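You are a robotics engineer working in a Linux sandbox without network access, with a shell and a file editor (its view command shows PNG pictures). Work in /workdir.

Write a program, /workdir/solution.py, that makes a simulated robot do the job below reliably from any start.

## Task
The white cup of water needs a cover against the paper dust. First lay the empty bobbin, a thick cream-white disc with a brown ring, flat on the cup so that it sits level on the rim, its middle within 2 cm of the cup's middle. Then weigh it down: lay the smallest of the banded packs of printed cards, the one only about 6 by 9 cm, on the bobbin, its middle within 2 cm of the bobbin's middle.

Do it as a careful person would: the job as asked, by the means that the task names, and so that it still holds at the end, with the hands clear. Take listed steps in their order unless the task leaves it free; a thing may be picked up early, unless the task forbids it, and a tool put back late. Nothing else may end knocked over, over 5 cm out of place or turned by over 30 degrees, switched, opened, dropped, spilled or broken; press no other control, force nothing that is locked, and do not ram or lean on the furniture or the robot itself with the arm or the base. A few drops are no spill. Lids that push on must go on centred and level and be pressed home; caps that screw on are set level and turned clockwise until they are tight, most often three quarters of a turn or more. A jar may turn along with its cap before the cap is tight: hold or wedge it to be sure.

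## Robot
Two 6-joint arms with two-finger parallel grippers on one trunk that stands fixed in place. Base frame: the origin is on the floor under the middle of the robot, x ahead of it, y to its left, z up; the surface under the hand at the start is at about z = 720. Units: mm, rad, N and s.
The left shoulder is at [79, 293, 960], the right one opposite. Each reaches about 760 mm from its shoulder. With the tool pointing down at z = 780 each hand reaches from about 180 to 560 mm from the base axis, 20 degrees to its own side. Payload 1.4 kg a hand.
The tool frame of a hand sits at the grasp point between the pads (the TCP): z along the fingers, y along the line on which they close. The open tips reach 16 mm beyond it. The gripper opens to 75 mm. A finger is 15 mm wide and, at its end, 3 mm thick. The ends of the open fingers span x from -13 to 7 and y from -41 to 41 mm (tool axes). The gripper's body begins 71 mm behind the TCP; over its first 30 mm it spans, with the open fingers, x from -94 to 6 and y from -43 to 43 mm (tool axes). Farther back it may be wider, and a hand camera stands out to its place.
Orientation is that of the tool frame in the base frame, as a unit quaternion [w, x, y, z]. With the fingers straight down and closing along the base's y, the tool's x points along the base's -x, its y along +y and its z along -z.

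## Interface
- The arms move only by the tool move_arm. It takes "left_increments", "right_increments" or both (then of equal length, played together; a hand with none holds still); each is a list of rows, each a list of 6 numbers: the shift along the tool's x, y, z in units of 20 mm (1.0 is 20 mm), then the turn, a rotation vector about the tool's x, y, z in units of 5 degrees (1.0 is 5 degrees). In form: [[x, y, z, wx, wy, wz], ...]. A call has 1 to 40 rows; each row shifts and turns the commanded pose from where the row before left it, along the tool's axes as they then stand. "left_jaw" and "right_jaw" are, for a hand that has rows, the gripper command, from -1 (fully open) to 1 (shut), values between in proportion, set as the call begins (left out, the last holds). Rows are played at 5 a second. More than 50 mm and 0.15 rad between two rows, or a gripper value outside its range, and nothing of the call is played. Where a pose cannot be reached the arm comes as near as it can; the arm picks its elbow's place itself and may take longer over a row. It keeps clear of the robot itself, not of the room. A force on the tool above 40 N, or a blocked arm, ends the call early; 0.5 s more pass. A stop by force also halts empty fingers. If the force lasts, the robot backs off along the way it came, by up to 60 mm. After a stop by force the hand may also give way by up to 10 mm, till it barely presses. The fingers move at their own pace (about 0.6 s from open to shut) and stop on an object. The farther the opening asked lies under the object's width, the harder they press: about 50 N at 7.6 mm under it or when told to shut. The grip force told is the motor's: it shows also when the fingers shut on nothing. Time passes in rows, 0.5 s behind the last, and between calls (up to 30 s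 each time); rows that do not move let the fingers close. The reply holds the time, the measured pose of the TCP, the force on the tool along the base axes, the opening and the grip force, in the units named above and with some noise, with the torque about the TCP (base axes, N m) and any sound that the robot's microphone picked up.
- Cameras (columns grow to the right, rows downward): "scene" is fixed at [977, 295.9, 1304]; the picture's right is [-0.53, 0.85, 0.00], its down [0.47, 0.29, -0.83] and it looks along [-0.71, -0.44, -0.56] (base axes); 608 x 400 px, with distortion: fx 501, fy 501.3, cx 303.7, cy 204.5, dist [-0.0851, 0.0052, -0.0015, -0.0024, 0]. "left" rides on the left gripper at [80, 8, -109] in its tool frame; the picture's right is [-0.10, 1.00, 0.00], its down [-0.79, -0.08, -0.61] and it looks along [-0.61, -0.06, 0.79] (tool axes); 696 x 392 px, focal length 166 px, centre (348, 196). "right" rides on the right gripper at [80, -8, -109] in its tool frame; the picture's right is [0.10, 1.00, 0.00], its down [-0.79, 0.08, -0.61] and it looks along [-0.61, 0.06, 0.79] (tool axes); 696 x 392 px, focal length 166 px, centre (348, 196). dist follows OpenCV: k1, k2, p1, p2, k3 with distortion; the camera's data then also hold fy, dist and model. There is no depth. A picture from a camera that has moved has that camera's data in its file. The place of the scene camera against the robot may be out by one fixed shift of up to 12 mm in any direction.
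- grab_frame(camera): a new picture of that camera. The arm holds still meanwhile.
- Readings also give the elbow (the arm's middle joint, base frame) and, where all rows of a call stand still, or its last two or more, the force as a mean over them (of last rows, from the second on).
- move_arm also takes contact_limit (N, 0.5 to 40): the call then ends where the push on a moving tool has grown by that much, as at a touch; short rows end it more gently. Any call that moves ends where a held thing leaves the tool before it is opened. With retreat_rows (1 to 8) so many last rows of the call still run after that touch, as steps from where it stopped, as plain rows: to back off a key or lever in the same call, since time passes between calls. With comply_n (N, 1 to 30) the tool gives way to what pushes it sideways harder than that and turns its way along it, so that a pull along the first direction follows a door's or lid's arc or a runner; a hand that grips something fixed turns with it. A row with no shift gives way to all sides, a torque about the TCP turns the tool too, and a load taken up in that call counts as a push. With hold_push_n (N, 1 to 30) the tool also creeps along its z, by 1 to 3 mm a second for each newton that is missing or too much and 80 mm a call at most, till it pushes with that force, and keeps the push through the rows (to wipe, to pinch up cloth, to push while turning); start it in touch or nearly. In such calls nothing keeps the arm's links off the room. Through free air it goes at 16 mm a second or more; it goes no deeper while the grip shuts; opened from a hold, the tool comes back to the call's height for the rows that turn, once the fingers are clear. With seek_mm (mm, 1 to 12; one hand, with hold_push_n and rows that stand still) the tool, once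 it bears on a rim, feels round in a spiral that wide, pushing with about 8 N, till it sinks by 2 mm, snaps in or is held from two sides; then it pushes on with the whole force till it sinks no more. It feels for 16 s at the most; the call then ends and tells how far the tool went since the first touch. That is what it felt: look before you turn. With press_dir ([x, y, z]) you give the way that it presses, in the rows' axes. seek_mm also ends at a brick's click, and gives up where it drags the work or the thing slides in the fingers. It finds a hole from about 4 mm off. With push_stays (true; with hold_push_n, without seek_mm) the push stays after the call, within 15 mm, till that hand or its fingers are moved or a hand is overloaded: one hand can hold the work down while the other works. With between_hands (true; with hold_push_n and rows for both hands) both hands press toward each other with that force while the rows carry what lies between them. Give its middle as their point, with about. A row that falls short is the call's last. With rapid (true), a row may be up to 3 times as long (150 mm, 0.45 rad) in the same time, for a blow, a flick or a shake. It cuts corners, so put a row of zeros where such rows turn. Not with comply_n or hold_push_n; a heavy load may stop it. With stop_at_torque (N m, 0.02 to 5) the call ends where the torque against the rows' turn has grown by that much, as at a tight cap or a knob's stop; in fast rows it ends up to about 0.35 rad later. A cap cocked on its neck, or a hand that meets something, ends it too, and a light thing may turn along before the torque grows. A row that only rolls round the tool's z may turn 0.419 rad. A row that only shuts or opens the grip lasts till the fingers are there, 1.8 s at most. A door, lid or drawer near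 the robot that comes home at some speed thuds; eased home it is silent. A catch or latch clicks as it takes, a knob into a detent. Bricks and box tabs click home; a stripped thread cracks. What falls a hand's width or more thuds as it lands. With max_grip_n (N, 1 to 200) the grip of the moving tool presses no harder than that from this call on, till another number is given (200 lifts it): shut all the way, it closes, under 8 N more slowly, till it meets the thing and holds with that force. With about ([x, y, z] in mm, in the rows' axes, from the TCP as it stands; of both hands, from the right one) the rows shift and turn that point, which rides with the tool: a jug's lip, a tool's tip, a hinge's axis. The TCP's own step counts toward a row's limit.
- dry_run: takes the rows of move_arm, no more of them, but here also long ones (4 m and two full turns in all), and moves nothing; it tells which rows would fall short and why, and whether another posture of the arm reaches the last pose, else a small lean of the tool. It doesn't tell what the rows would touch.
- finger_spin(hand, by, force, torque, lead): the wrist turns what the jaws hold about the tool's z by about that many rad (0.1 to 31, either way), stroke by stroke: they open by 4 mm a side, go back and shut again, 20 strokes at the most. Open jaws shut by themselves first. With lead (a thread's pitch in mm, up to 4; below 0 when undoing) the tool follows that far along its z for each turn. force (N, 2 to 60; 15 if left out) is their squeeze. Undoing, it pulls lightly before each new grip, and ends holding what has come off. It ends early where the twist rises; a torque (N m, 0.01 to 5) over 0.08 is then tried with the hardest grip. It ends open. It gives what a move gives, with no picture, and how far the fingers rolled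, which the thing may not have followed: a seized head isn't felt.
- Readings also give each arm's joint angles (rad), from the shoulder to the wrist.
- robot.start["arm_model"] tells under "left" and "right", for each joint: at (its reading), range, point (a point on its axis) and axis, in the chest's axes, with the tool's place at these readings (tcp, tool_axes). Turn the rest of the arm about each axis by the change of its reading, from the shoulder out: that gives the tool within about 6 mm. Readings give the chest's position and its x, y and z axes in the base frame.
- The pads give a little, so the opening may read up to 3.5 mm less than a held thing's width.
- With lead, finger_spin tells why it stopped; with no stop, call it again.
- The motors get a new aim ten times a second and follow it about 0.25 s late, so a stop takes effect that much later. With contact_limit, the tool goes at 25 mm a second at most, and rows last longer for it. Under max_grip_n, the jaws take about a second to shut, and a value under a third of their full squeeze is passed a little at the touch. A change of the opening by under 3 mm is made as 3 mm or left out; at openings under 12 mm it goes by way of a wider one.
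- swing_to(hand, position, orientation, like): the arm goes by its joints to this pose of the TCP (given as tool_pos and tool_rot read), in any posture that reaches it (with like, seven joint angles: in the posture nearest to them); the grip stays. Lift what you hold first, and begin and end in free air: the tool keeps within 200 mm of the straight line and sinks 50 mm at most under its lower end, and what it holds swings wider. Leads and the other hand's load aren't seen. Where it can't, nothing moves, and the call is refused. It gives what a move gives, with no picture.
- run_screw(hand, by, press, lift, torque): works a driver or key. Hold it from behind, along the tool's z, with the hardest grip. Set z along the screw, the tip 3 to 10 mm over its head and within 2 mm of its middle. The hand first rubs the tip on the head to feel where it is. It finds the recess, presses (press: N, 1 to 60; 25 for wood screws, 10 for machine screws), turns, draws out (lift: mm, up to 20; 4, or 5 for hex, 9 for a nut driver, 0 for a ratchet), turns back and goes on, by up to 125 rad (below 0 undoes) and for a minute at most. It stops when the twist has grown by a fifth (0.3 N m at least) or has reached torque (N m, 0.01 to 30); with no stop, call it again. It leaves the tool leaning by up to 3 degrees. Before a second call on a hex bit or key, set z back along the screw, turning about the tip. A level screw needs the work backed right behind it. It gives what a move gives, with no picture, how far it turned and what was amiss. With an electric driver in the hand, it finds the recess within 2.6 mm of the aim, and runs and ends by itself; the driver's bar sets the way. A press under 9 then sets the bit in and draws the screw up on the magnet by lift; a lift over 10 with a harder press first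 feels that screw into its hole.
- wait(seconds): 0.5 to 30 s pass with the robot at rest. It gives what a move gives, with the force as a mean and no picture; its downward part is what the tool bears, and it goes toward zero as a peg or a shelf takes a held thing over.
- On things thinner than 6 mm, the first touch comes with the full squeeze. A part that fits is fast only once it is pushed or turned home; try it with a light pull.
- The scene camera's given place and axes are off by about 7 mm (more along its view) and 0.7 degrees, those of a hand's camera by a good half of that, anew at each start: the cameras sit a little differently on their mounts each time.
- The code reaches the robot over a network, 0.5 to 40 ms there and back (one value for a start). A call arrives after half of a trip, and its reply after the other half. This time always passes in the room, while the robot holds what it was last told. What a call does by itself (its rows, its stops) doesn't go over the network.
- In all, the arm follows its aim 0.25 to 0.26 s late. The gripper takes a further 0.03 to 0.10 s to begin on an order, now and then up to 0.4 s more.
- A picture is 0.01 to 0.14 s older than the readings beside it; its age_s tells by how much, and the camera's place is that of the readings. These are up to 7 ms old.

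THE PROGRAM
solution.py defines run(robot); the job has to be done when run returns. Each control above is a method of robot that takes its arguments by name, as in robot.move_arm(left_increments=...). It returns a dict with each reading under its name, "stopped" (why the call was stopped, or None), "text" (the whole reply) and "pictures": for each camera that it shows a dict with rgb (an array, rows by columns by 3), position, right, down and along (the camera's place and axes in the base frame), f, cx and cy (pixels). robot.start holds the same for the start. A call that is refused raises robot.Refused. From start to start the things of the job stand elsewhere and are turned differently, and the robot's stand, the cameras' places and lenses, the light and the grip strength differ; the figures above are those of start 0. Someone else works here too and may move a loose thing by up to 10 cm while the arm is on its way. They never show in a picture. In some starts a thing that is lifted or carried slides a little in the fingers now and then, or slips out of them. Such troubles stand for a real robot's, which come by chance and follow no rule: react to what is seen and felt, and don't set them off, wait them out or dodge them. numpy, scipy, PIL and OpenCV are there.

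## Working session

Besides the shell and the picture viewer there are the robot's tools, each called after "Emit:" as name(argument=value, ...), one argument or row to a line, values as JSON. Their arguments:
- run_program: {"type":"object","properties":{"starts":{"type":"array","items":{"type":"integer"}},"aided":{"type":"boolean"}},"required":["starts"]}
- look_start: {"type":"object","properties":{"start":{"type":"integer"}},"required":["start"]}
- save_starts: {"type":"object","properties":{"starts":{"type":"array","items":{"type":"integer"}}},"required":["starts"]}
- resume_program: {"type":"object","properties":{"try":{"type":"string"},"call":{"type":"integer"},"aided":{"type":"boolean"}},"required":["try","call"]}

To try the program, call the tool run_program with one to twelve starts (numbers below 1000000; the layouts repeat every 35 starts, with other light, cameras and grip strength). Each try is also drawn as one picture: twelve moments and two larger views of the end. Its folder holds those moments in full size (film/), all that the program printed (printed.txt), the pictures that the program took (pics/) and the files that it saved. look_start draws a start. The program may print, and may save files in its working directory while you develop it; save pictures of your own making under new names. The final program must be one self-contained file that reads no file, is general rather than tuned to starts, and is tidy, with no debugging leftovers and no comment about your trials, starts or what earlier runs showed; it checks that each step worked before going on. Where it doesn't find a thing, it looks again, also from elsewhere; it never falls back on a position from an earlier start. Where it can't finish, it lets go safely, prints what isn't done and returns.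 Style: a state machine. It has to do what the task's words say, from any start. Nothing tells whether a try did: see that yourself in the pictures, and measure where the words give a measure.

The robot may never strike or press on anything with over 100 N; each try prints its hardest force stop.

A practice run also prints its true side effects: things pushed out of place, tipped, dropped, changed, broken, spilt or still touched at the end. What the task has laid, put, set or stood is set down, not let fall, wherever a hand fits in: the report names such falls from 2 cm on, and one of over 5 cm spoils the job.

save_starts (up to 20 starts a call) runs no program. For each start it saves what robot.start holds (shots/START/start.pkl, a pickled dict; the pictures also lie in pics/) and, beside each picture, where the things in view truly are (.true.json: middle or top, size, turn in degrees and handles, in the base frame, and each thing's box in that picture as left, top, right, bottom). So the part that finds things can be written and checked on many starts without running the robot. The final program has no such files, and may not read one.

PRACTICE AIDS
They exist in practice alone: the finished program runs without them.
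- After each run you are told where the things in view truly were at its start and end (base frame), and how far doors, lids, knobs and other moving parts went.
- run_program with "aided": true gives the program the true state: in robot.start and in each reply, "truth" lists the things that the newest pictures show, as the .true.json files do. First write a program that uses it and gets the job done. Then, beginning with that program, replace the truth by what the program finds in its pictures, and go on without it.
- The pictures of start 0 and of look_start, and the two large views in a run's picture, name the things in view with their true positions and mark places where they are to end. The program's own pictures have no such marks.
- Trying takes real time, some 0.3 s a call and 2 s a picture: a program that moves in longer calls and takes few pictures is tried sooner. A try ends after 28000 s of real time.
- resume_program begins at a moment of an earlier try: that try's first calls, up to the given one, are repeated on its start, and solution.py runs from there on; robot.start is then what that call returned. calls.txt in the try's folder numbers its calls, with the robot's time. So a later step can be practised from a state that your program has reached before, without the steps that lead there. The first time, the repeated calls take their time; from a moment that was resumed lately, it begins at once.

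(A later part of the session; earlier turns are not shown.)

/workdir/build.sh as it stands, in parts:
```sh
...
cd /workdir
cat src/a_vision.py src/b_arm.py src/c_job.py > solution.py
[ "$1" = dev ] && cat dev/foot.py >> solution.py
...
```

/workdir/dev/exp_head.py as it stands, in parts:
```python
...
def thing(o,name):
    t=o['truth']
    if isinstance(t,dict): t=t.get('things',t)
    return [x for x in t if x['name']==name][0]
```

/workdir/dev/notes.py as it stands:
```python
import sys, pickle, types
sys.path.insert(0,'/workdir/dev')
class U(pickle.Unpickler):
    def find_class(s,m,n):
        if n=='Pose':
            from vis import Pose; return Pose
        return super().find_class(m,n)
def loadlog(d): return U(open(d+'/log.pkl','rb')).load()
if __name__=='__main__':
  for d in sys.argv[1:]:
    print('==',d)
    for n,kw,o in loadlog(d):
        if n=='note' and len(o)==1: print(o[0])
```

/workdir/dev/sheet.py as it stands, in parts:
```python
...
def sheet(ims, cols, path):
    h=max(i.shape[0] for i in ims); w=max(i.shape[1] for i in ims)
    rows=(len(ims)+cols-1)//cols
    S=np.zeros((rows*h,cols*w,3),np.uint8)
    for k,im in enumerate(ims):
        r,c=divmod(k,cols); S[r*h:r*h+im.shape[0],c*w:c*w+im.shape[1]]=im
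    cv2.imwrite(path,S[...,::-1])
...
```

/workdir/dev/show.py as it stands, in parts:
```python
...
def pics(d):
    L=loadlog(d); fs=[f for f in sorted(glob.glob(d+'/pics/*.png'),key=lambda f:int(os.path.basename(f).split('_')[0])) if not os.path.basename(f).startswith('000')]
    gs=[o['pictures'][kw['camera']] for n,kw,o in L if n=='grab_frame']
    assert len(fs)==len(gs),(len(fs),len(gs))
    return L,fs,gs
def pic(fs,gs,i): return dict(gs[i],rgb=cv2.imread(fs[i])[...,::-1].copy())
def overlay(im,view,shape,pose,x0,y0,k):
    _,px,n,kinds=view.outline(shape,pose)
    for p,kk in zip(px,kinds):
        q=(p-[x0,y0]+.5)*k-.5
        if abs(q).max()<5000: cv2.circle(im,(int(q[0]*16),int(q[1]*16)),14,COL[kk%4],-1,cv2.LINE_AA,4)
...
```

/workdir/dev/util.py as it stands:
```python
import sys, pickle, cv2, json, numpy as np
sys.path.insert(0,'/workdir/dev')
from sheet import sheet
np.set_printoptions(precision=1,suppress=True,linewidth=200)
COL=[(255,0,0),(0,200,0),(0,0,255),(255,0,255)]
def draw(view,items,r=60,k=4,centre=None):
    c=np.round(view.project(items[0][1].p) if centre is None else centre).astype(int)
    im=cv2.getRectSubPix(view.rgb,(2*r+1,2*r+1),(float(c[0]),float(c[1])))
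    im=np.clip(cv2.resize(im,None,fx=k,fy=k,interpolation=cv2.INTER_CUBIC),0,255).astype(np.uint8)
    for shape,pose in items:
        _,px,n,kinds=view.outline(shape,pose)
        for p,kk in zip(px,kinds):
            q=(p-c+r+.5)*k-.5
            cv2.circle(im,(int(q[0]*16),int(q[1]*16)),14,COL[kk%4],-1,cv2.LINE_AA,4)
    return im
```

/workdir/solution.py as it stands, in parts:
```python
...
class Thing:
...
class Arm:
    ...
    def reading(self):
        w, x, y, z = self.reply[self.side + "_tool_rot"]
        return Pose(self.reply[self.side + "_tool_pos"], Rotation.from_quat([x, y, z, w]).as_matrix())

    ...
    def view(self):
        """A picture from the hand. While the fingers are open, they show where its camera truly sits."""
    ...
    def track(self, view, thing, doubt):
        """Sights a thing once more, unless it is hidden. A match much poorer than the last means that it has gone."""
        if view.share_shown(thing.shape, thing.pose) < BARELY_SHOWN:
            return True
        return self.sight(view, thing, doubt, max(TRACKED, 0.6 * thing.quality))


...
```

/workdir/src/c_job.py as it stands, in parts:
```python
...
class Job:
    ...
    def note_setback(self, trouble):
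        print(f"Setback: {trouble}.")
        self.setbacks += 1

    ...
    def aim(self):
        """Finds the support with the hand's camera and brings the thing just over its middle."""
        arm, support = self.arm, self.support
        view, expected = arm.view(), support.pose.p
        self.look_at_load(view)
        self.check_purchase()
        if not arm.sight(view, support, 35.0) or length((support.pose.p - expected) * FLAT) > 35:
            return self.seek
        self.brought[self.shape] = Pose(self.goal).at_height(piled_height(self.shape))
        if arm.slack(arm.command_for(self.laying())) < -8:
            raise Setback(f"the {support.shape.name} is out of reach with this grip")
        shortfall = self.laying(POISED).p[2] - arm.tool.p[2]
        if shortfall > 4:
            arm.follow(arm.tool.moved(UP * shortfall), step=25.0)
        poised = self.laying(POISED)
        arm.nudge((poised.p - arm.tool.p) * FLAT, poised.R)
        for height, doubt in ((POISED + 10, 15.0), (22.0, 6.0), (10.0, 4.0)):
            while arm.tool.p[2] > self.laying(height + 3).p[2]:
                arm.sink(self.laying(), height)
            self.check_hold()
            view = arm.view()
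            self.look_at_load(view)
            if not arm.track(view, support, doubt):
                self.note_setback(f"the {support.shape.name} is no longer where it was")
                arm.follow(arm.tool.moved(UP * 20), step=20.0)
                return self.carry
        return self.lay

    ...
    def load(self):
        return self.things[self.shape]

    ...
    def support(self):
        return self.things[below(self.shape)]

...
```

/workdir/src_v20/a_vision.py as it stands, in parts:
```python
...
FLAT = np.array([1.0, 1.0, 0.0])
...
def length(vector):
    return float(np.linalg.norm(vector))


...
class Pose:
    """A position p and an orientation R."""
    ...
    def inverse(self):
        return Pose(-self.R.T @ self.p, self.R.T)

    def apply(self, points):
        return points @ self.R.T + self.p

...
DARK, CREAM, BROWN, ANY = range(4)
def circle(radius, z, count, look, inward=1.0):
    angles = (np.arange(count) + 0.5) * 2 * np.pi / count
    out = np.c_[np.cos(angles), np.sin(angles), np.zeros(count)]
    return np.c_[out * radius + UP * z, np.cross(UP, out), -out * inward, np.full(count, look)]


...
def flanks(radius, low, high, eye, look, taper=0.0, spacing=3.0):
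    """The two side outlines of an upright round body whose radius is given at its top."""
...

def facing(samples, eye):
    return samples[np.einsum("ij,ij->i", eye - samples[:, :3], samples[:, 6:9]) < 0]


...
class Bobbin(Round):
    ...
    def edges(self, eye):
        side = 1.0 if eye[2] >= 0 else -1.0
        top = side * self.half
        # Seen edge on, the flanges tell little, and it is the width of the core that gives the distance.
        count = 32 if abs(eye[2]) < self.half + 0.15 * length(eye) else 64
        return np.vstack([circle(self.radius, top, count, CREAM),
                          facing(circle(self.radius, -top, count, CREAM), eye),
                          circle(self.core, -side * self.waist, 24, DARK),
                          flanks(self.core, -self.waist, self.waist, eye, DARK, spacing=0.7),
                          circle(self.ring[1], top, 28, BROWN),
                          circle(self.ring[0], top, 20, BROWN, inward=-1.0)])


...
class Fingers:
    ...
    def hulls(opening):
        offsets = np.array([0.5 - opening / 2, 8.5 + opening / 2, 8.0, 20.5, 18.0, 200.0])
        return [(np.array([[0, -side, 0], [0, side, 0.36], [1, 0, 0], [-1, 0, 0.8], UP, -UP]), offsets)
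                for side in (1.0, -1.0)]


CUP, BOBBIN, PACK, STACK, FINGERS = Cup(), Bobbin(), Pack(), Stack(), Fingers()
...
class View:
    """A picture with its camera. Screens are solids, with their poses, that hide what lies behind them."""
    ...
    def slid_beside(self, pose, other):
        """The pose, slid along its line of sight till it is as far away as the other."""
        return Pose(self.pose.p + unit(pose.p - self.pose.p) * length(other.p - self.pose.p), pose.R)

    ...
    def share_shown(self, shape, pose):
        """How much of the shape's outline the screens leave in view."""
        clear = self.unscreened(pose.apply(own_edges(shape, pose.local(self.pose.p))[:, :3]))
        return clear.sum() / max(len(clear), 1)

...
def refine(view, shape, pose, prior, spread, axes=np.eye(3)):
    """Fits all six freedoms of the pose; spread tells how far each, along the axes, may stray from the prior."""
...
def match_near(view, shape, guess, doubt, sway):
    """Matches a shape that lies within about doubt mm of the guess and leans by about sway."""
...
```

Emit:
run_program(
  starts=[3,5,7,10,16,21,28,34],
  aided=true,
)

```text
start 3: the program ran to its end; ended at 307 s after 125 calls; force stops 0; side effects: none; picture: runs/030_start3/film.png
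truly, at the start (base frame, mm): empty bobbin middle [294.0, -184.0, 733.0], turned 179.0 degrees; wetting cup middle [666.0, -229.0, 758.0], turned -40.0 degrees; small banded card pack middle [488.0, -39.0, 735.0], turned -138.0 degrees; banded card pack middle [451.0, 119.0, 825.0], turned -142.0 degrees; banded card pack middle [450.0, 119.0, 795.0], turned -141.0 degrees; banded card pack middle [449.0, 123.0, 765.0], turned -140.0 degrees; banded card pack middle [448.0, 118.0, 735.0], turned -139.0 degrees
truly, at the end (base frame, mm): empty bobbin middle [666.0, -228.0, 808.0], turned 111.0 degrees; wetting cup middle [666.0, -229.0, 758.0], turned -40.0 degrees; small banded card pack middle [664.0, -231.0, 836.0], turned -174.0 degrees; small upright carton middle [530.0, 680.0, 820.0], turned -110.0 degrees; banded card pack middle [451.0, 119.0, 825.0], turned -142.0 degrees; banded card pack middle [450.0, 119.0, 795.0], turned -141.0 degrees; banded card pack middle [449.0, 123.0, 765.0], turned -140.0 degrees; banded card pack middle [448.0, 118.0, 735.0], turned -139.0 degrees
scene error [22. 45.  0.]
Setback: the bobbin is not where the hand expected it.
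support error [-47.  45.   0.]
Setback: the cup is not where the hand expected it.
Setback: the pack is no longer where it was.
support error [16. 63.  0.]
Setback: the bobbin is not where the hand expected it.
Done.

start 5: the program ran to its end; ended at 276 s after 124 calls; force stops 0; side effects: none; picture: runs/030_start5/film.png
truly, at the start (base frame, mm): empty bobbin middle [471.0, -72.0, 733.0], turned 99.0 degrees; wetting cup middle [715.0, -75.0, 758.0], turned -172.0 degrees; small banded card pack middle [589.0, 108.0, 735.0], turned -138.0 degrees; banded card pack middle [501.0, 280.0, 825.0], turned -142.0 degrees; banded card pack middle [500.0, 280.0, 795.0], turned -141.0 degrees; banded card pack middle [499.0, 284.0, 765.0], turned -140.0 degrees; banded card pack middle [498.0, 279.0, 735.0], turned -139.0 degrees
truly, at the end (base frame, mm): empty bobbin middle [720.0, -74.0, 808.0], turned 89.0 degrees; wetting cup middle [715.0, -75.0, 758.0], turned -172.0 degrees; small banded card pack middle [719.0, -75.0, 836.0], turned -161.0 degrees; banded card pack middle [501.0, 280.0, 825.0], turned -142.0 degrees; banded card pack middle [500.0, 280.0, 795.0], turned -141.0 degrees; banded card pack middle [499.0, 284.0, 765.0], turned -140.0 degrees; banded card pack middle [498.0, 279.0, 735.0], turned -139.0 degrees; small upright carton middle [580.0, 680.0, 820.0], turned -110.0 degrees
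scene error [ 47. -18.   0.]
Setback: the bobbin is not where the hand expected it.
support error [-55.  34.   0.]
Setback: the cup is not where the hand expected it.
support error [ 53. -38.   0.]
Setback: the bobbin is not where the hand expected it.
Done.

start 7: the program ran to its end; ended at 654 s after 238 calls; force stops 0; side effects: none; picture: runs/030_start7/film.png
truly, at the start (base frame, mm): empty bobbin middle [390.0, 24.0, 733.0], turned -90.0 degrees; wetting cup middle [560.0, 54.0, 758.0], turned -90.0 degrees; small banded card pack middle [481.0, 184.0, 735.0], turned -138.0 degrees; banded card pack middle [451.0, 352.0, 825.0], turned -142.0 degrees; banded card pack middle [450.0, 352.0, 795.0], turned -141.0 degrees; banded card pack middle [449.0, 356.0, 765.0], turned -140.0 degrees; banded card pack middle [448.0, 351.0, 735.0], turned -139.0 degrees
truly, at the end (base frame, mm): empty bobbin middle [562.0, 54.0, 808.0], turned -76.0 degrees; wetting cup middle [560.0, 54.0, 758.0], turned -91.0 degrees; small banded card pack middle [559.0, 55.0, 836.0], turned 150.0 degrees; banded card pack middle [451.0, 352.0, 825.0], turned -142.0 degrees; banded card pack middle [450.0, 352.0, 795.0], turned -141.0 degrees; banded card pack middle [449.0, 356.0, 765.0], turned -140.0 degrees; banded card pack middle [448.0, 351.0, 735.0], turned -139.0 degrees; small upright carton middle [530.0, 630.0, 820.0], turned -110.0 degrees
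scene error [32. 39.  0.]
Setback: the bobbin is not where the hand expected it.
support error [ 52. -40.   0.]
Setback: the cup is not where the hand expected it.
support error [-62.  21.   0.]
Setback: the bobbin is not where the hand expected it.
Setback: the bobbin is not to be found.
Done.

start 10: the program ran to its end; ended at 331 s after 136 calls; force stops 0; side effects: none; picture: runs/030_start10/film.png
truly, at the start (base frame, mm): empty bobbin middle [306.0, -110.0, 733.0], turned -90.0 degrees; wetting cup middle [419.0, -80.0, 758.0], turned 14.0 degrees; small banded card pack middle [367.0, 54.0, 735.0], turned -138.0 degrees; banded card pack middle [367.0, 218.0, 825.0], turned -142.0 degrees; banded card pack middle [366.0, 218.0, 795.0], turned -141.0 degrees; banded card pack middle [365.0, 222.0, 765.0], turned -140.0 degrees; banded card pack middle [364.0, 217.0, 735.0], turned -139.0 degrees
truly, at the end (base frame, mm): empty bobbin middle [421.0, -80.0, 808.0], turned -72.0 degrees; wetting cup middle [419.0, -80.0, 758.0], turned 14.0 degrees; small banded card pack middle [420.0, -81.0, 836.0], turned -151.0 degrees; banded card pack middle [367.0, 218.0, 825.0], turned -142.0 degrees; banded card pack middle [366.0, 218.0, 795.0], turned -141.0 degrees; banded card pack middle [365.0, 222.0, 765.0], turned -140.0 degrees; banded card pack middle [364.0, 217.0, 735.0], turned -139.0 degrees
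scene error [35. 35.  0.]
Setback: the bobbin is not where the hand expected it.
Setback: the bobbin is no longer where it was.
support error [-61.  23.   0.]
Setback: the cup is not where the hand expected it.
support error [62. 19.  0.]
Setback: the bobbin is not where the hand expected it.
Done.

start 16: the program ran to its end; ended at 306 s after 136 calls; force stops 0; side effects: none; picture: runs/030_start16/film.png
truly, at the start (base frame, mm): empty bobbin middle [361.0, -286.0, 733.0], turned -75.0 degrees; wetting cup middle [590.0, -328.0, 758.0], turned -101.0 degrees; small banded card pack middle [546.0, -75.0, 735.0], turned -138.0 degrees; banded card pack middle [501.0, 90.0, 825.0], turned -142.0 degrees; banded card pack middle [500.0, 90.0, 795.0], turned -141.0 degrees; banded card pack middle [499.0, 94.0, 765.0], turned -140.0 degrees; banded card pack middle [498.0, 89.0, 735.0], turned -139.0 degrees
truly, at the end (base frame, mm): empty bobbin middle [593.0, -327.0, 808.0], turned -108.0 degrees; wetting cup middle [590.0, -328.0, 758.0], turned -102.0 degrees; small banded card pack middle [593.0, -328.0, 836.0], turned 178.0 degrees; small upright carton middle [580.0, 680.0, 820.0], turned -110.0 degrees; banded card pack middle [501.0, 90.0, 825.0], turned -142.0 degrees
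scene error [ 43. -25.   0.]
Setback: the bobbin is not where the hand expected it.
support error [-30.  58.   0.]
Setback: the cup is not where the hand expected it.
Setback: the pack is no longer where it was.
support error [ 60. -24.   0.]
Setback: the bobbin is not where the hand expected it.
Done.

start 21: the program ran to its end; ended at 284 s after 121 calls; force stops 0; side effects: none; picture: runs/030_start21/film.png
truly, at the start (base frame, mm): empty bobbin middle [526.0, -242.0, 733.0], turned -106.0 degrees; wetting cup middle [627.0, -124.0, 758.0], turned 140.0 degrees; small banded card pack middle [568.0, 1.0, 735.0], turned -138.0 degrees; banded card pack middle [614.0, 168.0, 825.0], turned -142.0 degrees; banded card pack middle [613.0, 168.0, 795.0], turned -141.0 degrees; banded card pack middle [612.0, 172.0, 765.0], turned -140.0 degrees; banded card pack middle [611.0, 167.0, 735.0], turned -139.0 degrees
truly, at the end (base frame, mm): empty bobbin middle [620.0, -126.0, 808.0], turned -94.0 degrees; wetting cup middle [628.0, -124.0, 758.0], turned 141.0 degrees; small banded card pack middle [618.0, -128.0, 836.0], turned -164.0 degrees; small upright carton middle [530.0, 630.0, 820.0], turned -110.0 degrees; low sample box middle [420.0, 750.0, 740.0], turned -63.0 degrees; banded card pack middle [614.0, 168.0, 825.0], turned -142.0 degrees
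scene error [40. 30.  0.]
Setback: the bobbin is not where the hand expected it.
support error [-64. -11.   0.]
Setback: the cup is not where the hand expected it.
support error [19. 62.  0.]
Setback: the bobbin is not where the hand expected it.
Done.

start 28: the program ran to its end; ended at 247 s after 113 calls; force stops 0; side effects: none; picture: runs/030_start28/film.png
truly, at the start (base frame, mm): empty bobbin middle [296.0, -110.0, 733.0], turned -90.0 degrees; wetting cup middle [415.0, -103.0, 758.0], turned -33.0 degrees; small banded card pack middle [364.0, 62.0, 735.0], turned -138.0 degrees; banded card pack middle [357.0, 218.0, 825.0], turned -142.0 degrees; banded card pack middle [356.0, 218.0, 795.0], turned -141.0 degrees; banded card pack middle [355.0, 222.0, 765.0], turned -140.0 degrees; banded card pack middle [354.0, 217.0, 735.0], turned -139.0 degrees
truly, at the end (base frame, mm): empty bobbin middle [417.0, -102.0, 808.0], turned -132.0 degrees; wetting cup middle [415.0, -103.0, 758.0], turned -33.0 degrees; small banded card pack middle [417.0, -101.0, 836.0], turned -148.0 degrees; banded card pack middle [357.0, 218.0, 825.0], turned -142.0 degrees; banded card pack middle [356.0, 218.0, 795.0], turned -141.0 degrees; banded card pack middle [355.0, 222.0, 765.0], turned -140.0 degrees; banded card pack middle [354.0, 217.0, 735.0], turned -139.0 degrees; small upright carton middle [580.0, 680.0, 820.0], turned -110.0 degrees
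scene error [17. 47.  0.]
support error [-42.  50.   0.]
Setback: the cup is not where the hand expected it.
support error [-46. -45.   0.]
Setback: the bobbin is not where the hand expected it.
Done.

start 34: the program ran to its end; ended at 388 s after 153 calls; force stops 0; side effects: none; picture: runs/030_start34/film.png
truly, at the start (base frame, mm): empty bobbin middle [362.0, -88.0, 733.0], turned 22.0 degrees; wetting cup middle [621.0, -65.0, 758.0], turned 91.0 degrees; small banded card pack middle [514.0, -27.0, 735.0], turned -138.0 degrees; banded card pack middle [501.0, 133.0, 825.0], turned -142.0 degrees; banded card pack middle [500.0, 133.0, 795.0], turned -141.0 degrees; banded card pack middle [499.0, 137.0, 765.0], turned -140.0 degrees; banded card pack middle [498.0, 132.0, 735.0], turned -139.0 degrees
truly, at the end (base frame, mm): empty bobbin middle [622.0, -64.0, 808.0], turned 7.0 degrees; wetting cup middle [621.0, -65.0, 758.0], turned 91.0 degrees; small banded card pack middle [620.0, -68.0, 836.0], turned -157.0 degrees; small upright carton middle [580.0, 680.0, 820.0], turned -110.0 degrees; banded card pack middle [501.0, 133.0, 825.0], turned -142.0 degrees; banded card pack middle [500.0, 133.0, 795.0], turned -141.0 degrees; banded card pack middle [499.0, 137.0, 765.0], turned -140.0 degrees
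scene error [ 36. -35.   0.]
Setback: the bobbin is not where the hand expected it.
support error [ 4. 65.  0.]
Setback: the cup is not where the hand expected it.
support error [-64. -12.   0.]
Setback: stopped in row 10 (right hand): the held thing left the tool; the commanded pose is now the measured one.
Setback: the pack is no longer where it was.
Done.
```

```bash
cd /workdir && python dev/notes.py runs/030_start7 | grep -v "follow" | cut -c1-170 | awk '/# seek/{n++} n==3' | head -12; echo; python dev/notes.py runs/030_start21 | cut -c1-200 | awk '/# grasp/{n++} n==1' | sed -n '1,/# survey/p' | grep -v "search\|follow"
```

```text
# seek call 97
!! noted the bobbin is not where the hand expected it
  -- picture 26 left call 99 E[564  52 808] t0 W[560  54 758] t0 S[441 195 930] t6
     fit pack q0.79 [441.7 192.2 939.2] d [-0.  0. -0.] lean [ 1.8 -3. ] held
     in hand [ 1.4 -0.  10.2] pitch 31.5 open 59.4 43.8
     search bobbin z822 q0.20 [515.9 380.5 822.5]
     fit bobbin q0.00 [568.6  64.4 822.3] d [2.9 7.3 0.5] lean [ 0.6 -1. ] doubt 35.0
  -- picture 27 scene call 100 E[564  52 808] t0 W[560  54 758] t0 S[441 195 930] t6
     search bobbin z808 q0.89 [557.3  47.1 800.2]
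!! noted the bobbin is not to be found
# recover call 100
# carry call 103

# grasp call 28
# lift call 29
  -- picture 10 right call 32 E[ 524 -243  755] t1 W[ 627 -124  758] t0 S[568   1 735] t0
     fit bobbin q0.53 [ 527.7 -242.2  750.3] d [ 0.8  0.1 -0.2] lean [ 0.1 -0.3] held
     in hand [5.2 0.  6.5] pitch 36.0 open 69.3 11.1
# carry call 32
# aim call 34
  -- picture 11 right call 35 E[ 578 -236  873] t0 W[ 627 -124  758] t0 S[568   1 735] t0
     fit bobbin q0.49 [ 582.7 -233.3  868.7] d [0.9 0.3 0.4] lean [0.2 3.8] held
     in hand [4.2 0.2 6.7] pitch 32.8 open 69.3 11.2
     fit cup q0.24 [ 600.7 -134.8  769.2] d [38.7  5.   9.2] lean [ 1.2 -2. ] doubt 35.0
# seek call 35
!! noted the cup is not where the hand expected it
  -- picture 12 right call 37 E[ 482 -247  920] t0 W[ 627 -124  758] t0 S[568   1 735] t0
     fit bobbin q0.54 [ 486.9 -245.6  915.8] d [ 0.5  0.1 -0.2] lean [0.7 3.5] held
     in hand [4.  0.3 7.1] pitch 32.9 open 69.3 11.2
     fit cup q0.23 [ 582.9 -148.8  718.9] d [ 20.9  -9.  -41.1] lean [-0.4  0.2] doubt 35.0
  -- picture 13 scene call 38 E[ 482 -247  920] t0 W[ 627 -124  758] t0 S[568   1 735] t0
# carry call 38
# aim call 40
  -- picture 14 right call 41 E[ 640 -225  867] t3 W[ 627 -124  758] t0 S[568   1 735] t0
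     fit bobbin q0.49 [ 645.6 -223.4  861.6] d [ 0.5  0.1 -1.1] lean [ 0.8 -0.9] held
     in hand [4.1 0.3 8.3] pitch 34.1 open 69.3 10.8
     fit cup q0.69 [ 628.4 -124.   753.9] d [3.6 6.2 1.5] lean [ 1.  -1.3] doubt 35.0
  -- picture 15 right call 43 E[ 626 -127  862] t4 W[ 627 -124  758] t0 S[568   1 735] t0
     fit bobbin q0.46 [ 630.8 -123.5  859. ] d [-0.3 -0.2  1. ] lean [-0.8  1.1] held
     in hand [3.8 0.2 7.3] pitch 32.8 open 69.3 11.4
     fit cup q0.76 [ 629.8 -120.   755. ] d [-1.2  1.9 -0.4] lean [-0.9 -0.3] doubt 15.0
  -- picture 16 right call 48 E[ 625 -124  832] t5 W[ 627 -124  758] t0 S[568   1 735] t0
     fit bobbin q0.54 [ 629.5 -122.   829.5] d [-0.4 -0.2  0.1] lean [ 0.2 -0.3] held
     in hand [4.2 0.1 7. ] pitch 32.9 open 69.3 10.7
     fit cup q0.65 [ 629.6 -122.4  755. ] d [-0.8 -0.7  0.1] lean [-0.1  0.1] doubt 6.0
  -- picture 17 right call 53 E[ 624 -125  816] t6 W[ 627 -124  758] t0 S[568   1 735] t0
     fit bobbin q0.54 [ 628.  -123.1  813.8] d [-0.4 -0.2  0.2] lean [ 0.2 -0.6] held
     in hand [4.4 0.1 6.6] pitch 33.0 open 69.3 11.3
     fit cup q0.62 [ 629.3 -123.2  755.4] d [-0.1 -0.7  0.3] lean [-0.1  0.1] doubt 4.0
# lay call 53
   lower (gap,lag,fz) 8.0/5.0/2 7.0/6.5/1 4.6/6.6/1 1.9/6.4/2 1.2/8.2/1 1.1/10.6/2
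   lower miss [-2.1 -1.5 -1.1] slack 15
# inspect call 62
  -- picture 18 right call 63 E[ 622 -126  808] t0 W[ 628 -124  758] t0 S[568   1 735] t0
     fit bobbin q0.63 [ 628.4 -125.1  804.9] d [-3.3 -3.5 -2.1] lean [-0.2  1.2] doubt 12.0
     fit cup q0.40 [ 643.  -119.2  758.5] d [13.4  3.9  3.5] lean [-0.  0.] doubt 12.0
# survey call 64
```

```bash
cd /workdir && cat dev/show.py && python dev/notes.py runs/030_start21 | cut -c1-170 | sed -n '1,/# grasp/p' | grep "fit\|grip\|picture" | tail -14
```

```text
"""show.py run cols n1 n2 ... : pictures (by grab number) with the logged fits drawn"""
import sys, glob, os
sys.path.insert(0,'/workdir/src')
from util import *
from notes import loadlog
from a_vision import *
SH={'cup':CUP,'bobbin':BOBBIN,'pack':PACK,'stack':STACK,'fingers':FINGERS}
def pics(d):
    L=loadlog(d); fs=[f for f in sorted(glob.glob(d+'/pics/*.png'),key=lambda f:int(os.path.basename(f).split('_')[0])) if not os.path.basename(f).startswith('000')]
    gs=[o['pictures'][kw['camera']] for n,kw,o in L if n=='grab_frame']
    assert len(fs)==len(gs),(len(fs),len(gs))
    return L,fs,gs
def pic(fs,gs,i): return dict(gs[i],rgb=cv2.imread(fs[i])[...,::-1].copy())
def overlay(im,view,shape,pose,x0,y0,k):
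    _,px,n,kinds=view.outline(shape,pose)
    for p,kk in zip(px,kinds):
        q=(p-[x0,y0]+.5)*k-.5
        if abs(q).max()<5000: cv2.circle(im,(int(q[0]*16),int(q[1]*16)),14,COL[kk%4],-1,cv2.LINE_AA,4)
if __name__=='__main__':
    d=sys.argv[1]; L,fs,gs=pics(d); ims=[]; raw=os.environ.get('RAW'); full=os.environ.get('FULL')
    for i in map(int,sys.argv[3:]):
        p=pic(fs,gs,i); x0,y0,w,h,k=(238,30,220,200,2.4) if p['rgb'].shape[1]==696 and not full else (0,0,696,400,1)
        im=np.zeros((h,w,3),np.uint8); c=p['rgb'][y0:y0+h,x0:x0+w]; im[:c.shape[0],:c.shape[1]]=c
        im=cv2.resize(im,None,fx=k,fy=k,interpolation=cv2.INTER_CUBIC); t=str(i)
        for n,kw,o in L:
            if n=='fit' and o['grab']==i and o['name']!='fingers':
                v=View(p,Pose(*o['cam'])); v.screens=[(s,Pose(a,b)) for s,a,b in o['screens']]
                if not raw: overlay(im,v,SH[o['name']],Pose(*o['pose']),x0,y0,k)
                t+=' %s %.2f'%(o['name'],o['q'])
        cv2.putText(im,t,(5,18),0,0.55,(255,0,0),2); ims.append(im)
    sheet(ims,int(sys.argv[2]),'/workdir/view/m.png')
   grip bobbin right h7 t33.0 o0 cost -0.1 spot None twist [0. 0. 0.] mount q0.58
  -- picture 4 right call 11 E[ 526 -242  733] t0 W[ 627 -124  758] t0 S[568   1 735] t0
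     fit bobbin q0.84 [ 523.4 -244.4  725.7] d [ 0.7 -1.   1.2] lean [ 0.2 -1.7] doubt 35.0
   grip bobbin right h7 t36.0 o0 cost 0.2 spot None twist [-0.  -1.7  0. ] mount q0.79
  -- picture 5 right call 13 E[ 526 -242  733] t0 W[ 627 -124  758] t0 S[568   1 735] t0
     fit bobbin q0.75 [ 528.2 -243.   727.1] d [0.3 0.8 0.1] lean [ 0.1 -0.1] doubt 12.0
  -- picture 6 right call 17 E[ 526 -242  733] t0 W[ 627 -124  758] t0 S[568   1 735] t0
     fit bobbin q0.65 [ 530.  -242.5  726.5] d [ 1.6  0.4 -0.7] lean [-0.3  0.4] doubt 6.0
  -- picture 7 right call 21 E[ 526 -242  733] t0 W[ 627 -124  758] t0 S[568   1 735] t0
     fit bobbin q0.56 [ 529.5 -241.8  726.6] d [-0.2  0.9  0.4] lean [ 0.1 -0. ] doubt 6.0
  -- picture 8 right call 25 E[ 526 -242  733] t0 W[ 627 -124  758] t0 S[568   1 735] t0
     fit bobbin q0.58 [ 528.9 -241.6  727.2] d [-0.7  0.2  0.5] lean [-0.1  0. ] doubt 6.0
  -- picture 9 right call 28 E[ 526 -242  733] t0 W[ 627 -124  758] t0 S[568   1 735] t0
     fit bobbin q0.57 [ 528.5 -241.6  727.5] d [-0.4  0.1  0.3] lean [ 0.3 -0.1] doubt 6.0
```

```bash
cd /workdir/dev && python - <<'E'
import sys
sys.path.insert(0,'/workdir/src')
from show import *
d='../runs/030_start21'; L,fs,gs=pics(d); ims=[]
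for i in (10,11,15,17):
  for raw in (1,0):
    p=pic(fs,gs,i); x0,y0,w,h,k=285,120,120,90,6
    im=cv2.resize(p['rgb'][y0:y0+h,x0:x0+w],None,fx=k,fy=k,interpolation=cv2.INTER_CUBIC)
    for n,kw,o in L:
        if n=='fit' and o['grab']==i and o['name']=='bobbin' and not raw:
            v=View(p,Pose(*o['cam'])); v.screens=[(s,Pose(a,b)) for s,a,b in o['screens']]
            overlay(im,v,BOBBIN,Pose(*o['pose']),x0,y0,k)
    cv2.putText(im,str(i),(5,18),0,0.6,(255,0,0),2); ims.append(im)
sheet([ims[0],ims[1],ims[2],ims[3],ims[6],ims[7]],2,'/workdir/view/m.png')
E
```

```text
(no output)
```

View /workdir/view/m.png

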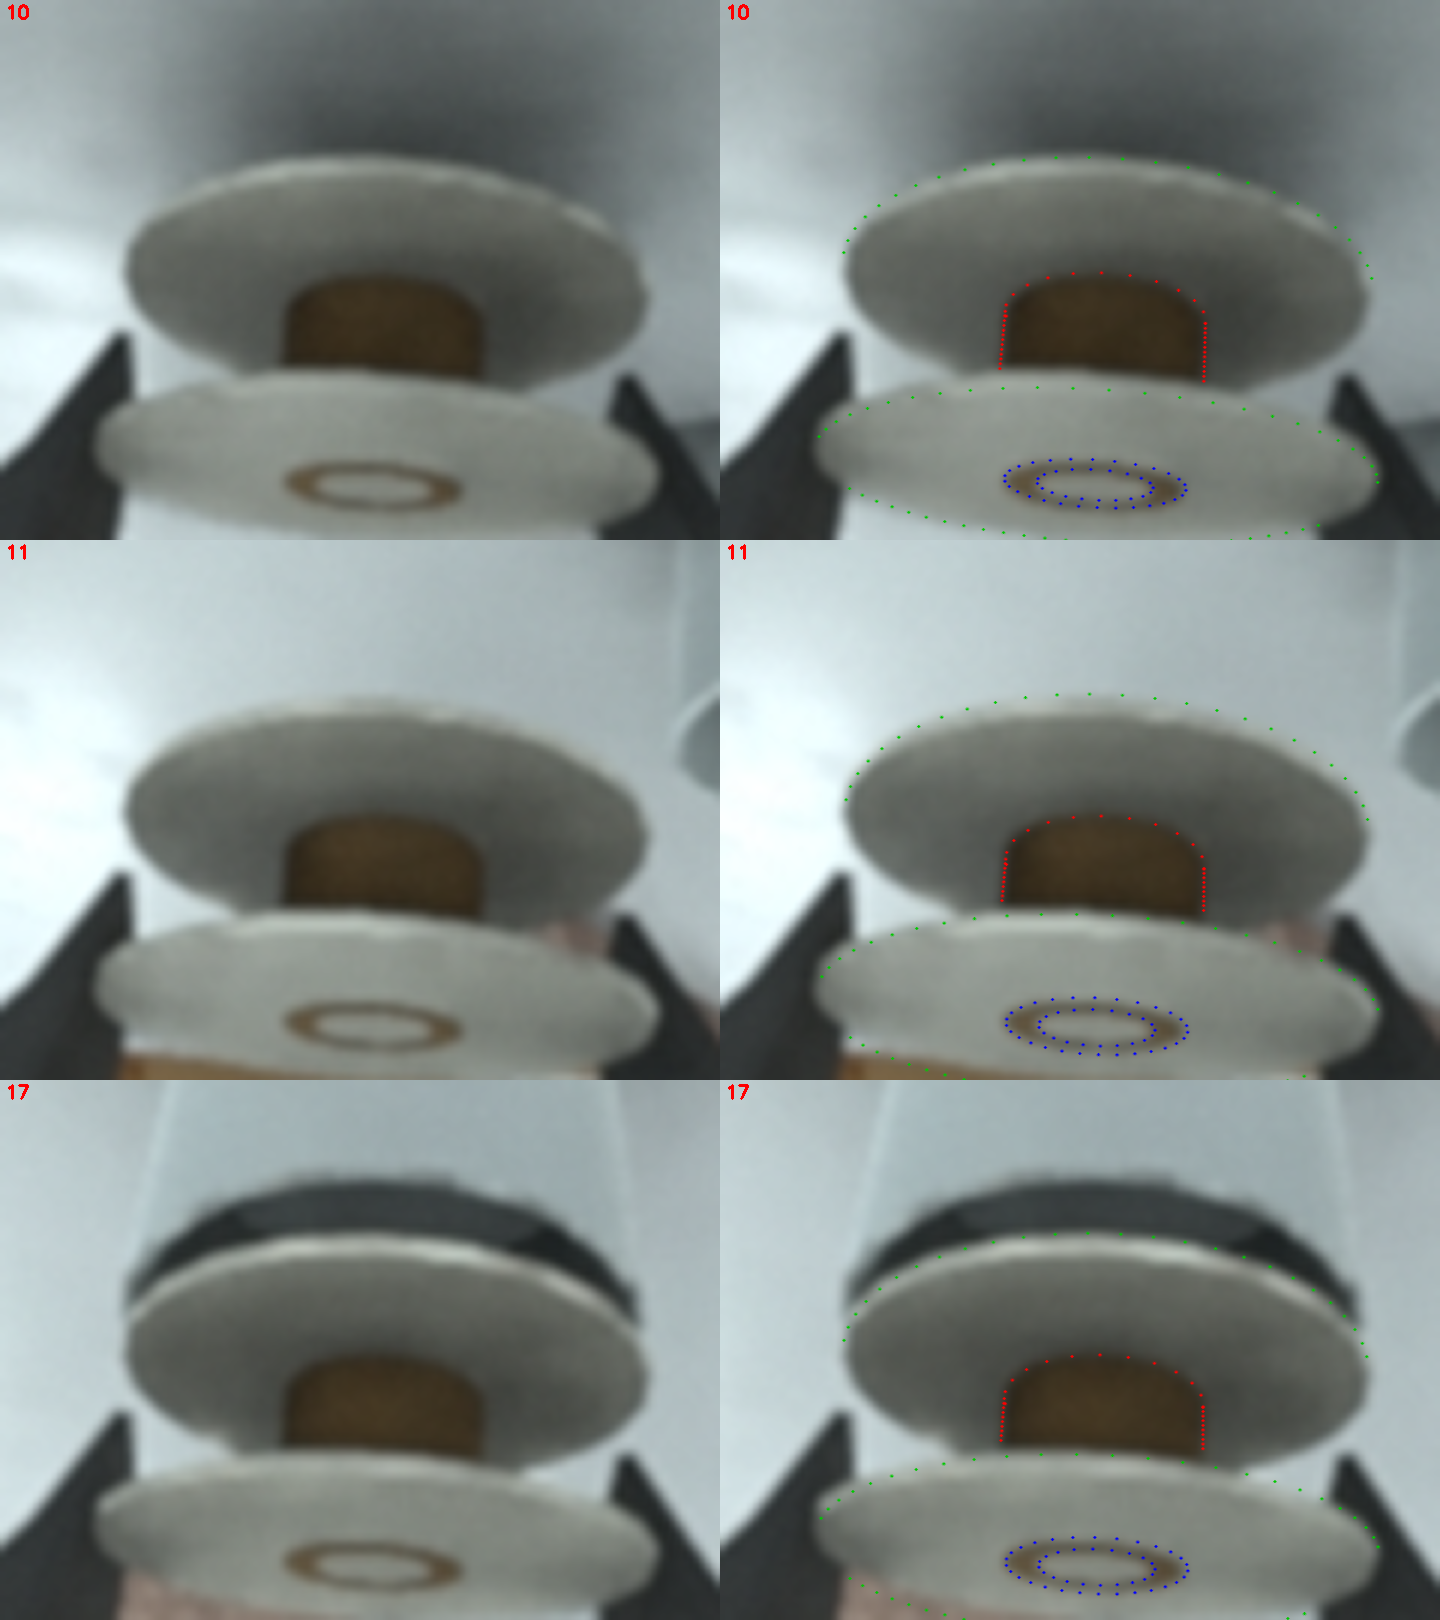

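```bash
cd /workdir/dev && cat > t26.py <<'E'
import sys, pickle
sys.path.insert(0,'/workdir/src')
from show import *
import a_vision as A
class B2(A.Bobbin):
    def edges(self, eye):
        side = 1.0 if eye[2] >= 0 else -1.0
        count = 32 if abs(eye[2]) < self.half + 0.15 * length(eye) else 64
        top=circle(self.radius, side*self.half, count, CREAM)
        far=top[np.einsum("ij,ij->i", eye - top[:, :3], top[:, 6:9]) >= 0]
        return np.vstack([far, facing(circle(self.radius, side*self.waist, count, CREAM), eye),
                          facing(circle(self.radius, -side*self.half, count, CREAM), eye),
                          circle(self.core, -side * self.waist, 24, DARK),
                          flanks(self.core, -self.waist, self.waist, eye, DARK, spacing=0.7),
                          circle(self.ring[1], side*self.half, 28, BROWN),
                          circle(self.ring[0], side*self.half, 20, BROWN, inward=-1.0)])
class B3(B2):
    def edges(self, eye):
        side = 1.0 if eye[2] >= 0 else -1.0
        count = 32 if abs(eye[2]) < self.half + 0.15 * length(eye) else 64
        rows=B2.edges(self,eye)
        low=circle(self.radius, -side*self.waist, count, CREAM)
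        return np.vstack([rows, low[np.einsum("ij,ij->i", eye - low[:, :3], low[:, 6:9]) >= 0]])
M=[A.BOBBIN,B2(),B3()]
out=[]
runs=sorted(glob.glob('../runs/01[78]_*')+glob.glob('../runs/021_*')+glob.glob('../runs/030_*'))
for d in runs[int(sys.argv[1])::2]:
    L,fs,gs=pics(d); state=None; cup={}
    for n,kw,o in L:
        if n=='note' and o[0].startswith('#'): state=o[0].split()[1]
        if n=='fit' and o['name']=='bobbin' and o['q']>0.35 and gs[o['grab']].get('dist') is None:
            v=View(pic(fs,gs,o['grab']),Pose(*o['cam'])); v.screens=[(s,Pose(a,b)) for s,a,b in o['screens']]
            tool=v.screens[0][1]; g=Pose(*o['guess']); res=[]
            for m in M:
                r=refine(v,m,g,g,[3.0,0.7,3.0,0.01,0.06,0.01],tool.R) if o.get('held') else match_near(v,m,g,o['doubt'],o['sway'])
                res.append((r.quality,r.pose.p,r.pose.R))
            out.append(dict(d=d,state=state,held=bool(o.get('held')),grab=o['grab'],tool=(tool.p,tool.R),res=res,truth=o['truth'],doubt=o.get('doubt')))
        elif n=='fit' and o['name'] in('cup','pack'):
            out.append(dict(d=d,state=state,other=o['name'],grab=o['grab'],pose=o['pose'],q=o['q'],held=bool(o.get('held'))))
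pickle.dump(out,open(f't26_{sys.argv[1]}.pkl','wb'))
E
(python t26.py 0 & python t26.py 1; wait) && cat > t27.py <<'E'
import pickle, numpy as np, collections
np.set_printoptions(precision=2, suppress=True, linewidth=200)
O=pickle.load(open('t26_0.pkl','rb'))+pickle.load(open('t26_1.pkl','rb'))
B=[o for o in O if 'res' in o]; oth={(o['d'],o['grab'],o['other']):o for o in O if 'other' in o}
K=len(B[0]['res'])
def pitch(o,k):
    R=o['tool'][1].T@o['res'][k][2]; return np.degrees(np.arctan2(-R[0,2],-R[2,2]))
for st in ('approach','reach_in','lift','aim','inspect'):
    for h in (False,True):
        s=[o for o in B if o['state']==st and o['held']==h]
        if s: print(st,h,len(s),'q mean',np.mean([[r[0] for r in o['res']] for o in s],0),'min',np.min([[r[0] for r in o['res']] for o in s],0),
                    'pitch vs old',[round(np.mean([pitch(o,k)-pitch(o,0) for o in s]),1) for k in range(K)])
by=collections.defaultdict(list)
for o in B:
    if o['held']: by[o['d']].append(o)
print('held pitch spread per run (mean, max)',[np.array([np.mean(v),np.max(v)]) for k in range(K) for v in [[np.ptp([pitch(o,k) for o in s]) for s in by.values()]]])
# held bobbin against the cup in the same picture
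for name,key,h in (('cup','wetti',True),('pack','small',False)):
  E=[];T=[]
  for o in B:
    c=oth.get((o['d'],o['grab'],name))
    if o['state']=='aim' and o['held']==h and c and c['q']>0.5 and key in o['truth'] and 'empty' in o['truth']:
        t=np.array(o['truth']['empty']['centre'])-np.array(o['truth'][key]['centre'])
        if np.linalg.norm(t)>90: continue
        ah=o['tool'][1][:,2]*[1,1,0]; ah/=np.linalg.norm(ah)
        E.append([[ (r[1]-c['pose'][0]-t)@ah,(r[1]-c['pose'][0]-t)[2]] for r in o['res']])
        T.append([np.degrees(np.arccos(min(1,r[2][:,2]@c['pose'][1][:,2])))-o['truth']['empty' if h else 'small']['tilt'] for r in o['res']])
  E=np.array(E);T=np.array(T)
  print(name,len(E),'rel err (ahead,z) mean',E.mean(0).ravel(),'std',E.std(0).ravel(),'max',np.abs(E).max(0).ravel(),'tilt err rms',np.sqrt((T**2).mean(0)),'max',np.abs(T).max(0))
E
python t27.py
```

```text
approach False 49 q mean [0.86 0.87 0.85] min [0.8  0.84 0.81] pitch vs old [np.float64(0.0), np.float64(1.0), np.float64(1.1)]
reach_in False 191 q mean [0.67 0.7  0.68] min [0.54 0.56 0.55] pitch vs old [np.float64(0.0), np.float64(0.4), np.float64(0.5)]
lift True 37 q mean [0.61 0.67 0.65] min [0.34 0.42 0.48] pitch vs old [np.float64(0.0), np.float64(0.3), np.float64(0.3)]
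aim False 146 q mean [0.72 0.74 0.72] min [0.5  0.52 0.49] pitch vs old [np.float64(0.0), np.float64(0.5), np.float64(0.6)]
aim True 156 q mean [0.6  0.64 0.62] min [0.09 0.1  0.09] pitch vs old [np.float64(0.0), np.float64(0.8), np.float64(0.8)]
inspect False 67 q mean [0.73 0.76 0.76] min [0.57 0.55 0.49] pitch vs old [np.float64(0.0), np.float64(0.2), np.float64(0.3)]
held pitch spread per run (mean, max) [array([2.34, 8.17]), array([1.67, 8.58]), array([1.7 , 8.71])]
cup 77 rel err (ahead,z) mean [0.41 0.28 0.34 0.26 0.69 0.07] std [1.57 0.99 1.38 0.85 1.48 0.85] max [4.71 2.85 4.66 2.52 4.65 2.5 ] tilt err rms [2.04 1.22 1.24] max [5.24 4.35 4.4 ]
pack 108 rel err (ahead,z) mean [-1.55  0.94 -1.56  1.22 -1.08  0.7 ] std [3.5  2.38 3.63 2.64 3.02 2.35] max [ 9.54  5.96 10.95  8.34 10.82  8.3 ] tilt err rms [2.37 1.98 1.94] max [8.77 8.5  8.54]
```

```bash
cd /workdir/dev && cat >> t27.py <<'E'
print()
from scipy.spatial.transform import Rotation as Ro
for doubt in (35,15,6,4):
  E=[];T=[];N=[]
  for o in B:
    c=oth.get((o['d'],o['grab'],'pack'))
    if o['state']=='aim' and not o['held'] and o['doubt']==doubt and c and 'small' in o['truth'] and 'empty' in o['truth']:
        t=np.array(o['truth']['empty']['centre'])-np.array(o['truth']['small']['centre'])
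        ah=o['tool'][1][:,2]*[1,1,0]; ah/=np.linalg.norm(ah); e=[]
        for r in o['res']:
            ax=np.cross(r[2][:,2],[0,0,1]); x=Ro.from_rotvec(ax).apply(r[1]-c['pose'][0])-t; e.append([x@ah,x[2]])
        E.append(e); N.append(o['d'][8:])
        T.append([np.degrees(np.arccos(min(1,r[2][:,2]@c['pose'][1][:,2])))-o['truth']['small']['tilt'] for r in o['res']])
  E=np.array(E);T=np.array(T); w=np.abs(E[:,2,0]).argsort()[-2:]
  print(doubt,len(E),'ahead mean',E[...,0].mean(0),'std',E[...,0].std(0),'max',np.abs(E[...,0]).max(0),'z',E[...,1].mean(0),E[...,1].std(0),'tilt',np.sqrt((T**2).mean(0)),[N[i] for i in w])
E
python t27.py | tail -4
```

```text
35 38 ahead mean [0.34 0.6  0.54] std [2.94 2.75 2.64] max [6.74 6.66 5.74] z [-0.27 -0.54 -0.43] [1.65 1.8  1.8 ] tilt [0.9  0.75 0.73] ['030_start7', '017_start24']
15 37 ahead mean [-1.98  0.09  0.  ] std [2.48 0.71 0.74] max [5.26 1.93 1.78] z [-0.06 -0.68 -0.48] [1.21 0.65 1.  ] tilt [2.28 1.11 1.11] ['018_start101', '021_start208']
6 37 ahead mean [-2.82 -2.28 -1.12] std [3.66 3.56 3.03] max [9.38 9.48 9.33] z [1.39 1.97 0.95] [2.81 2.91 2.66] tilt [2.24 2.06 1.91] ['030_start34', '021_start208']
4 34 ahead mean [-2.49 -2.75 -1.99] std [3.91 3.81 3.47] max [8.85 9.24 9.22] z [1.57 2.43 1.71] [2.45 2.51 2.46] tilt [2.59 2.55 2.56] ['021_start208', '017_start32']
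```

```bash
cd /workdir && python - <<'E'
p='src/a_vision.py'; s=open(p).read()
def rep(a,b):
    global s
    assert s.count(a)==1,(s.count(a),a)
    s=s.replace(a,b)
rep('''def facing(samples, eye):
    return samples[np.einsum("ij,ij->i", eye - samples[:, :3], samples[:, 6:9]) < 0]
''','''def disc(radius, near_z, far_z, eye, count, look):
    """The outline of a thick disc: its near side runs along one face, its far side along the other."""
    samples = circle(radius, far_z, count, look)
    samples[np.einsum("ij,ij->i", eye - samples[:, :3], samples[:, 6:9]) < 0, 2] = near_z
    return samples
''')
rep('''        return np.vstack([circle(self.radius, top, count, CREAM),
                          facing(circle(self.radius, -top, count, CREAM), eye),
                          circle(self.core, -side * self.waist, 24, DARK),
''','''        return np.vstack([disc(self.radius, waist, top, eye, count, CREAM),
                          disc(self.radius, -top, -waist, eye, count, CREAM),
                          circle(self.core, -waist, 24, DARK),
''')
rep('''        top = side * self.half
''','''        top, waist = side * self.half, side * self.waist
''')
open(p,'w').write(s)
p='src/c_job.py'; s=open(p).read()
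rep('''        if not arm.sight(view, support, 35.0) or length((support.pose.p - expected) * FLAT) > 35:
            return self.seek
''','''        if not arm.sight(view, support, 35.0):
            return self.seek
        if length((support.pose.p - expected) * FLAT) > 35:
            self.note_setback(f"the {support.shape.name} is no longer where it was")
            return self.carry
''')
open(p,'w').write(s)
E
grep -n "facing" src/*.py; ./build.sh; cd dev; cat > t28.py <<'E'
import sys, pickle
sys.path.insert(0,'/workdir/src'); sys.path.insert(0,'/workdir')
from show import pics, pic, glob, np
import solution as S
from solution import Pose
SH={'cup':S.CUP,'bobbin':S.BOBBIN,'pack':S.PACK}; KEY={'cup':'wetti','bobbin':'empty','pack':'small'}
def sight(arm,view,thing,doubt,var):
    share=view.share_shown(thing.shape,thing.pose)
    if doubt>8 or var==0: return arm.track(view,thing,doubt)
    if var==1 or share<0.2: return True
    if share>=0.6 and var<4: return arm.track(view,thing,doubt)
    m=S.match_near(view,thing.shape,thing.pose,doubt,0.004 if var in(2,4,5) else 0.012)
    p=view.slid_beside(m.pose,thing.pose).p
    if var==5: p=(p+thing.pose.p)/2
    thing.pose=Pose(p,thing.pose.R)
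out=[]
runs=sorted(glob.glob('../runs/01[78]_*')+glob.glob('../runs/021_*')+glob.glob('../runs/030_*'))
for d in runs[int(sys.argv[1])::2]:
    L,fs,gs=pics(d); state=None; seq=[]; side=None
    for n,kw,o in L:
        if n in('move_arm','wait'): reply=o
        if n=='note' and o[0].startswith('   grip'): side=o[0].split()[2]
        if n=='note' and o[0].startswith('#'):
            if state=='aim' and o[0].split()[1]=='lay':
                held=[(r,f) for r,f in seq if f.get('held')]; sup=[(r,f) for r,f in seq if not f.get('held')]
                res=[]
                for var in range(6):
                    arm=object.__new__(S.Arm); arm.side=side; arm.reply=held[0][0]; arm.sway=0.04
                    f=held[0][1]; tool=Pose(*f['screens'][0][1:]); arm.twist=arm.reading.R.T@tool.R; mount=tool.inverse()@Pose(*f['cam'])
                    shape=SH[f['name']]; in_hand=tool.inverse()@Pose(*f['pose']); thing=S.Thing(SH[sup[0][1]['name']],Pose(*sup[0][1]['guess'])); shares=[]
                    for (r,f),doubt in zip(held,(35,15,6,4)):
                        arm.reply=r; tool=arm.tool; v=S.View(pic(fs,gs,f['grab']),tool@mount)
                        v.screens=[(h,tool) for h in S.FINGERS.hulls(arm.opening)]
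                        m=S.refine(v,shape,tool@in_hand,tool@in_hand,[3.0,0.7,3.0,0.01,0.06,0.01],tool.R); in_hand=tool.inverse()@m.pose
                        v.screens.append((shape.hull,m.pose)); shares.append(v.share_shown(thing.shape,thing.pose))
                        arm.sight(v,thing,35.) if doubt==35 else sight(arm,v,thing,doubt,var)
                    t=np.array(f['truth'][KEY[thing.shape.name]]['centre'])-np.array(f['truth'][KEY[shape.name]]['centre'])
                    e=thing.pose.p-(arm.tool@in_hand).p-t; ah=arm.ahead
                    res.append([e@ah,e@np.cross([0,0,1],ah),e[2]])
                out.append((d[8:],shape.name,res,shares))
            state=o[0].split()[1]; seq=[]
        if n=='fit' and state=='aim' and o['name']!='fingers': seq.append((reply,o))
pickle.dump(out,open(f't28_{sys.argv[1]}.pkl','wb'))
E
(python t28.py 0 & python t28.py 1; wait); python - <<'E'
import pickle, numpy as np
np.set_printoptions(precision=1, suppress=True, linewidth=200)
O=pickle.load(open('t28_0.pkl','rb'))+pickle.load(open('t28_1.pkl','rb'))
for name in('bobbin','pack'):
    s=[o for o in O if o[1]==name]; E=np.array([o[2] for o in s]); print(name,len(s),'shares',np.round(np.percentile([o[3] for o in s],[0,50,100],axis=0),2).tolist())
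    for v in range(E.shape[1]): print('  var',v,'mean',E[:,v].mean(0),'std',E[:,v].std(0),'max',np.abs(E[:,v]).max(0),s[np.abs(E[:,v,0]).argmax()][0])
E
```

```text
1286 solution.py
bobbin 37 shares [[1.0, 0.77, 0.62, 0.3], [1.0, 0.92, 0.76, 0.6], [1.0, 1.0, 1.0, 0.84]]
  var 0 mean [-0.6 -0.1 -0.2] std [1.3 0.3 1. ] max [4.5 0.6 2.6] 018_start115
  var 1 mean [ 0.7 -0.5 -0.3] std [1.3 2.4 1.5] max [5.2 5.  6.9] 017_start2
  var 2 mean [-0.5 -0.1 -0.2] std [1.3 0.3 1. ] max [4.5 0.7 2.6] 018_start115
  var 3 mean [-0.5 -0.1 -0.2] std [1.3 0.3 1. ] max [4.5 0.7 2.6] 018_start115
  var 4 mean [ 0.  -0.1 -0.8] std [1.  0.3 0.7] max [3.  0.6 2.2] 018_start115
  var 5 mean [ 0.2 -0.2 -0.7] std [1.  0.8 0.8] max [3.  1.4 2.3] 018_start115
pack 37 shares [[1.0, 0.53, 0.29, 0.19], [1.0, 0.89, 0.45, 0.39], [1.0, 1.0, 1.0, 0.9]]
  var 0 mean [ 0.6  0.1 -0.9] std [1.4 0.6 2.1] max [ 4.1  1.5 10.8] 018_start100
  var 1 mean [ 0.3 -1.6 -1. ] std [1.1 1.2 2. ] max [ 3.   3.8 10. ] 018_start104
  var 2 mean [ 0.6  0.  -0.9] std [1.4 0.6 2.1] max [ 4.1  1.6 10.8] 018_start100
  var 3 mean [ 0.5  0.  -0.9] std [1.4 0.6 2.1] max [ 4.1  1.6 10.8] 018_start100
  var 4 mean [ 0.3  0.  -0.8] std [1.  0.6 2. ] max [ 2.7  1.6 10.8] 018_start104
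  var 5 mean [ 0.3 -0.5 -0.8] std [1.1 0.6 2. ] max [ 2.9  1.8 10.2] 018_start104
```

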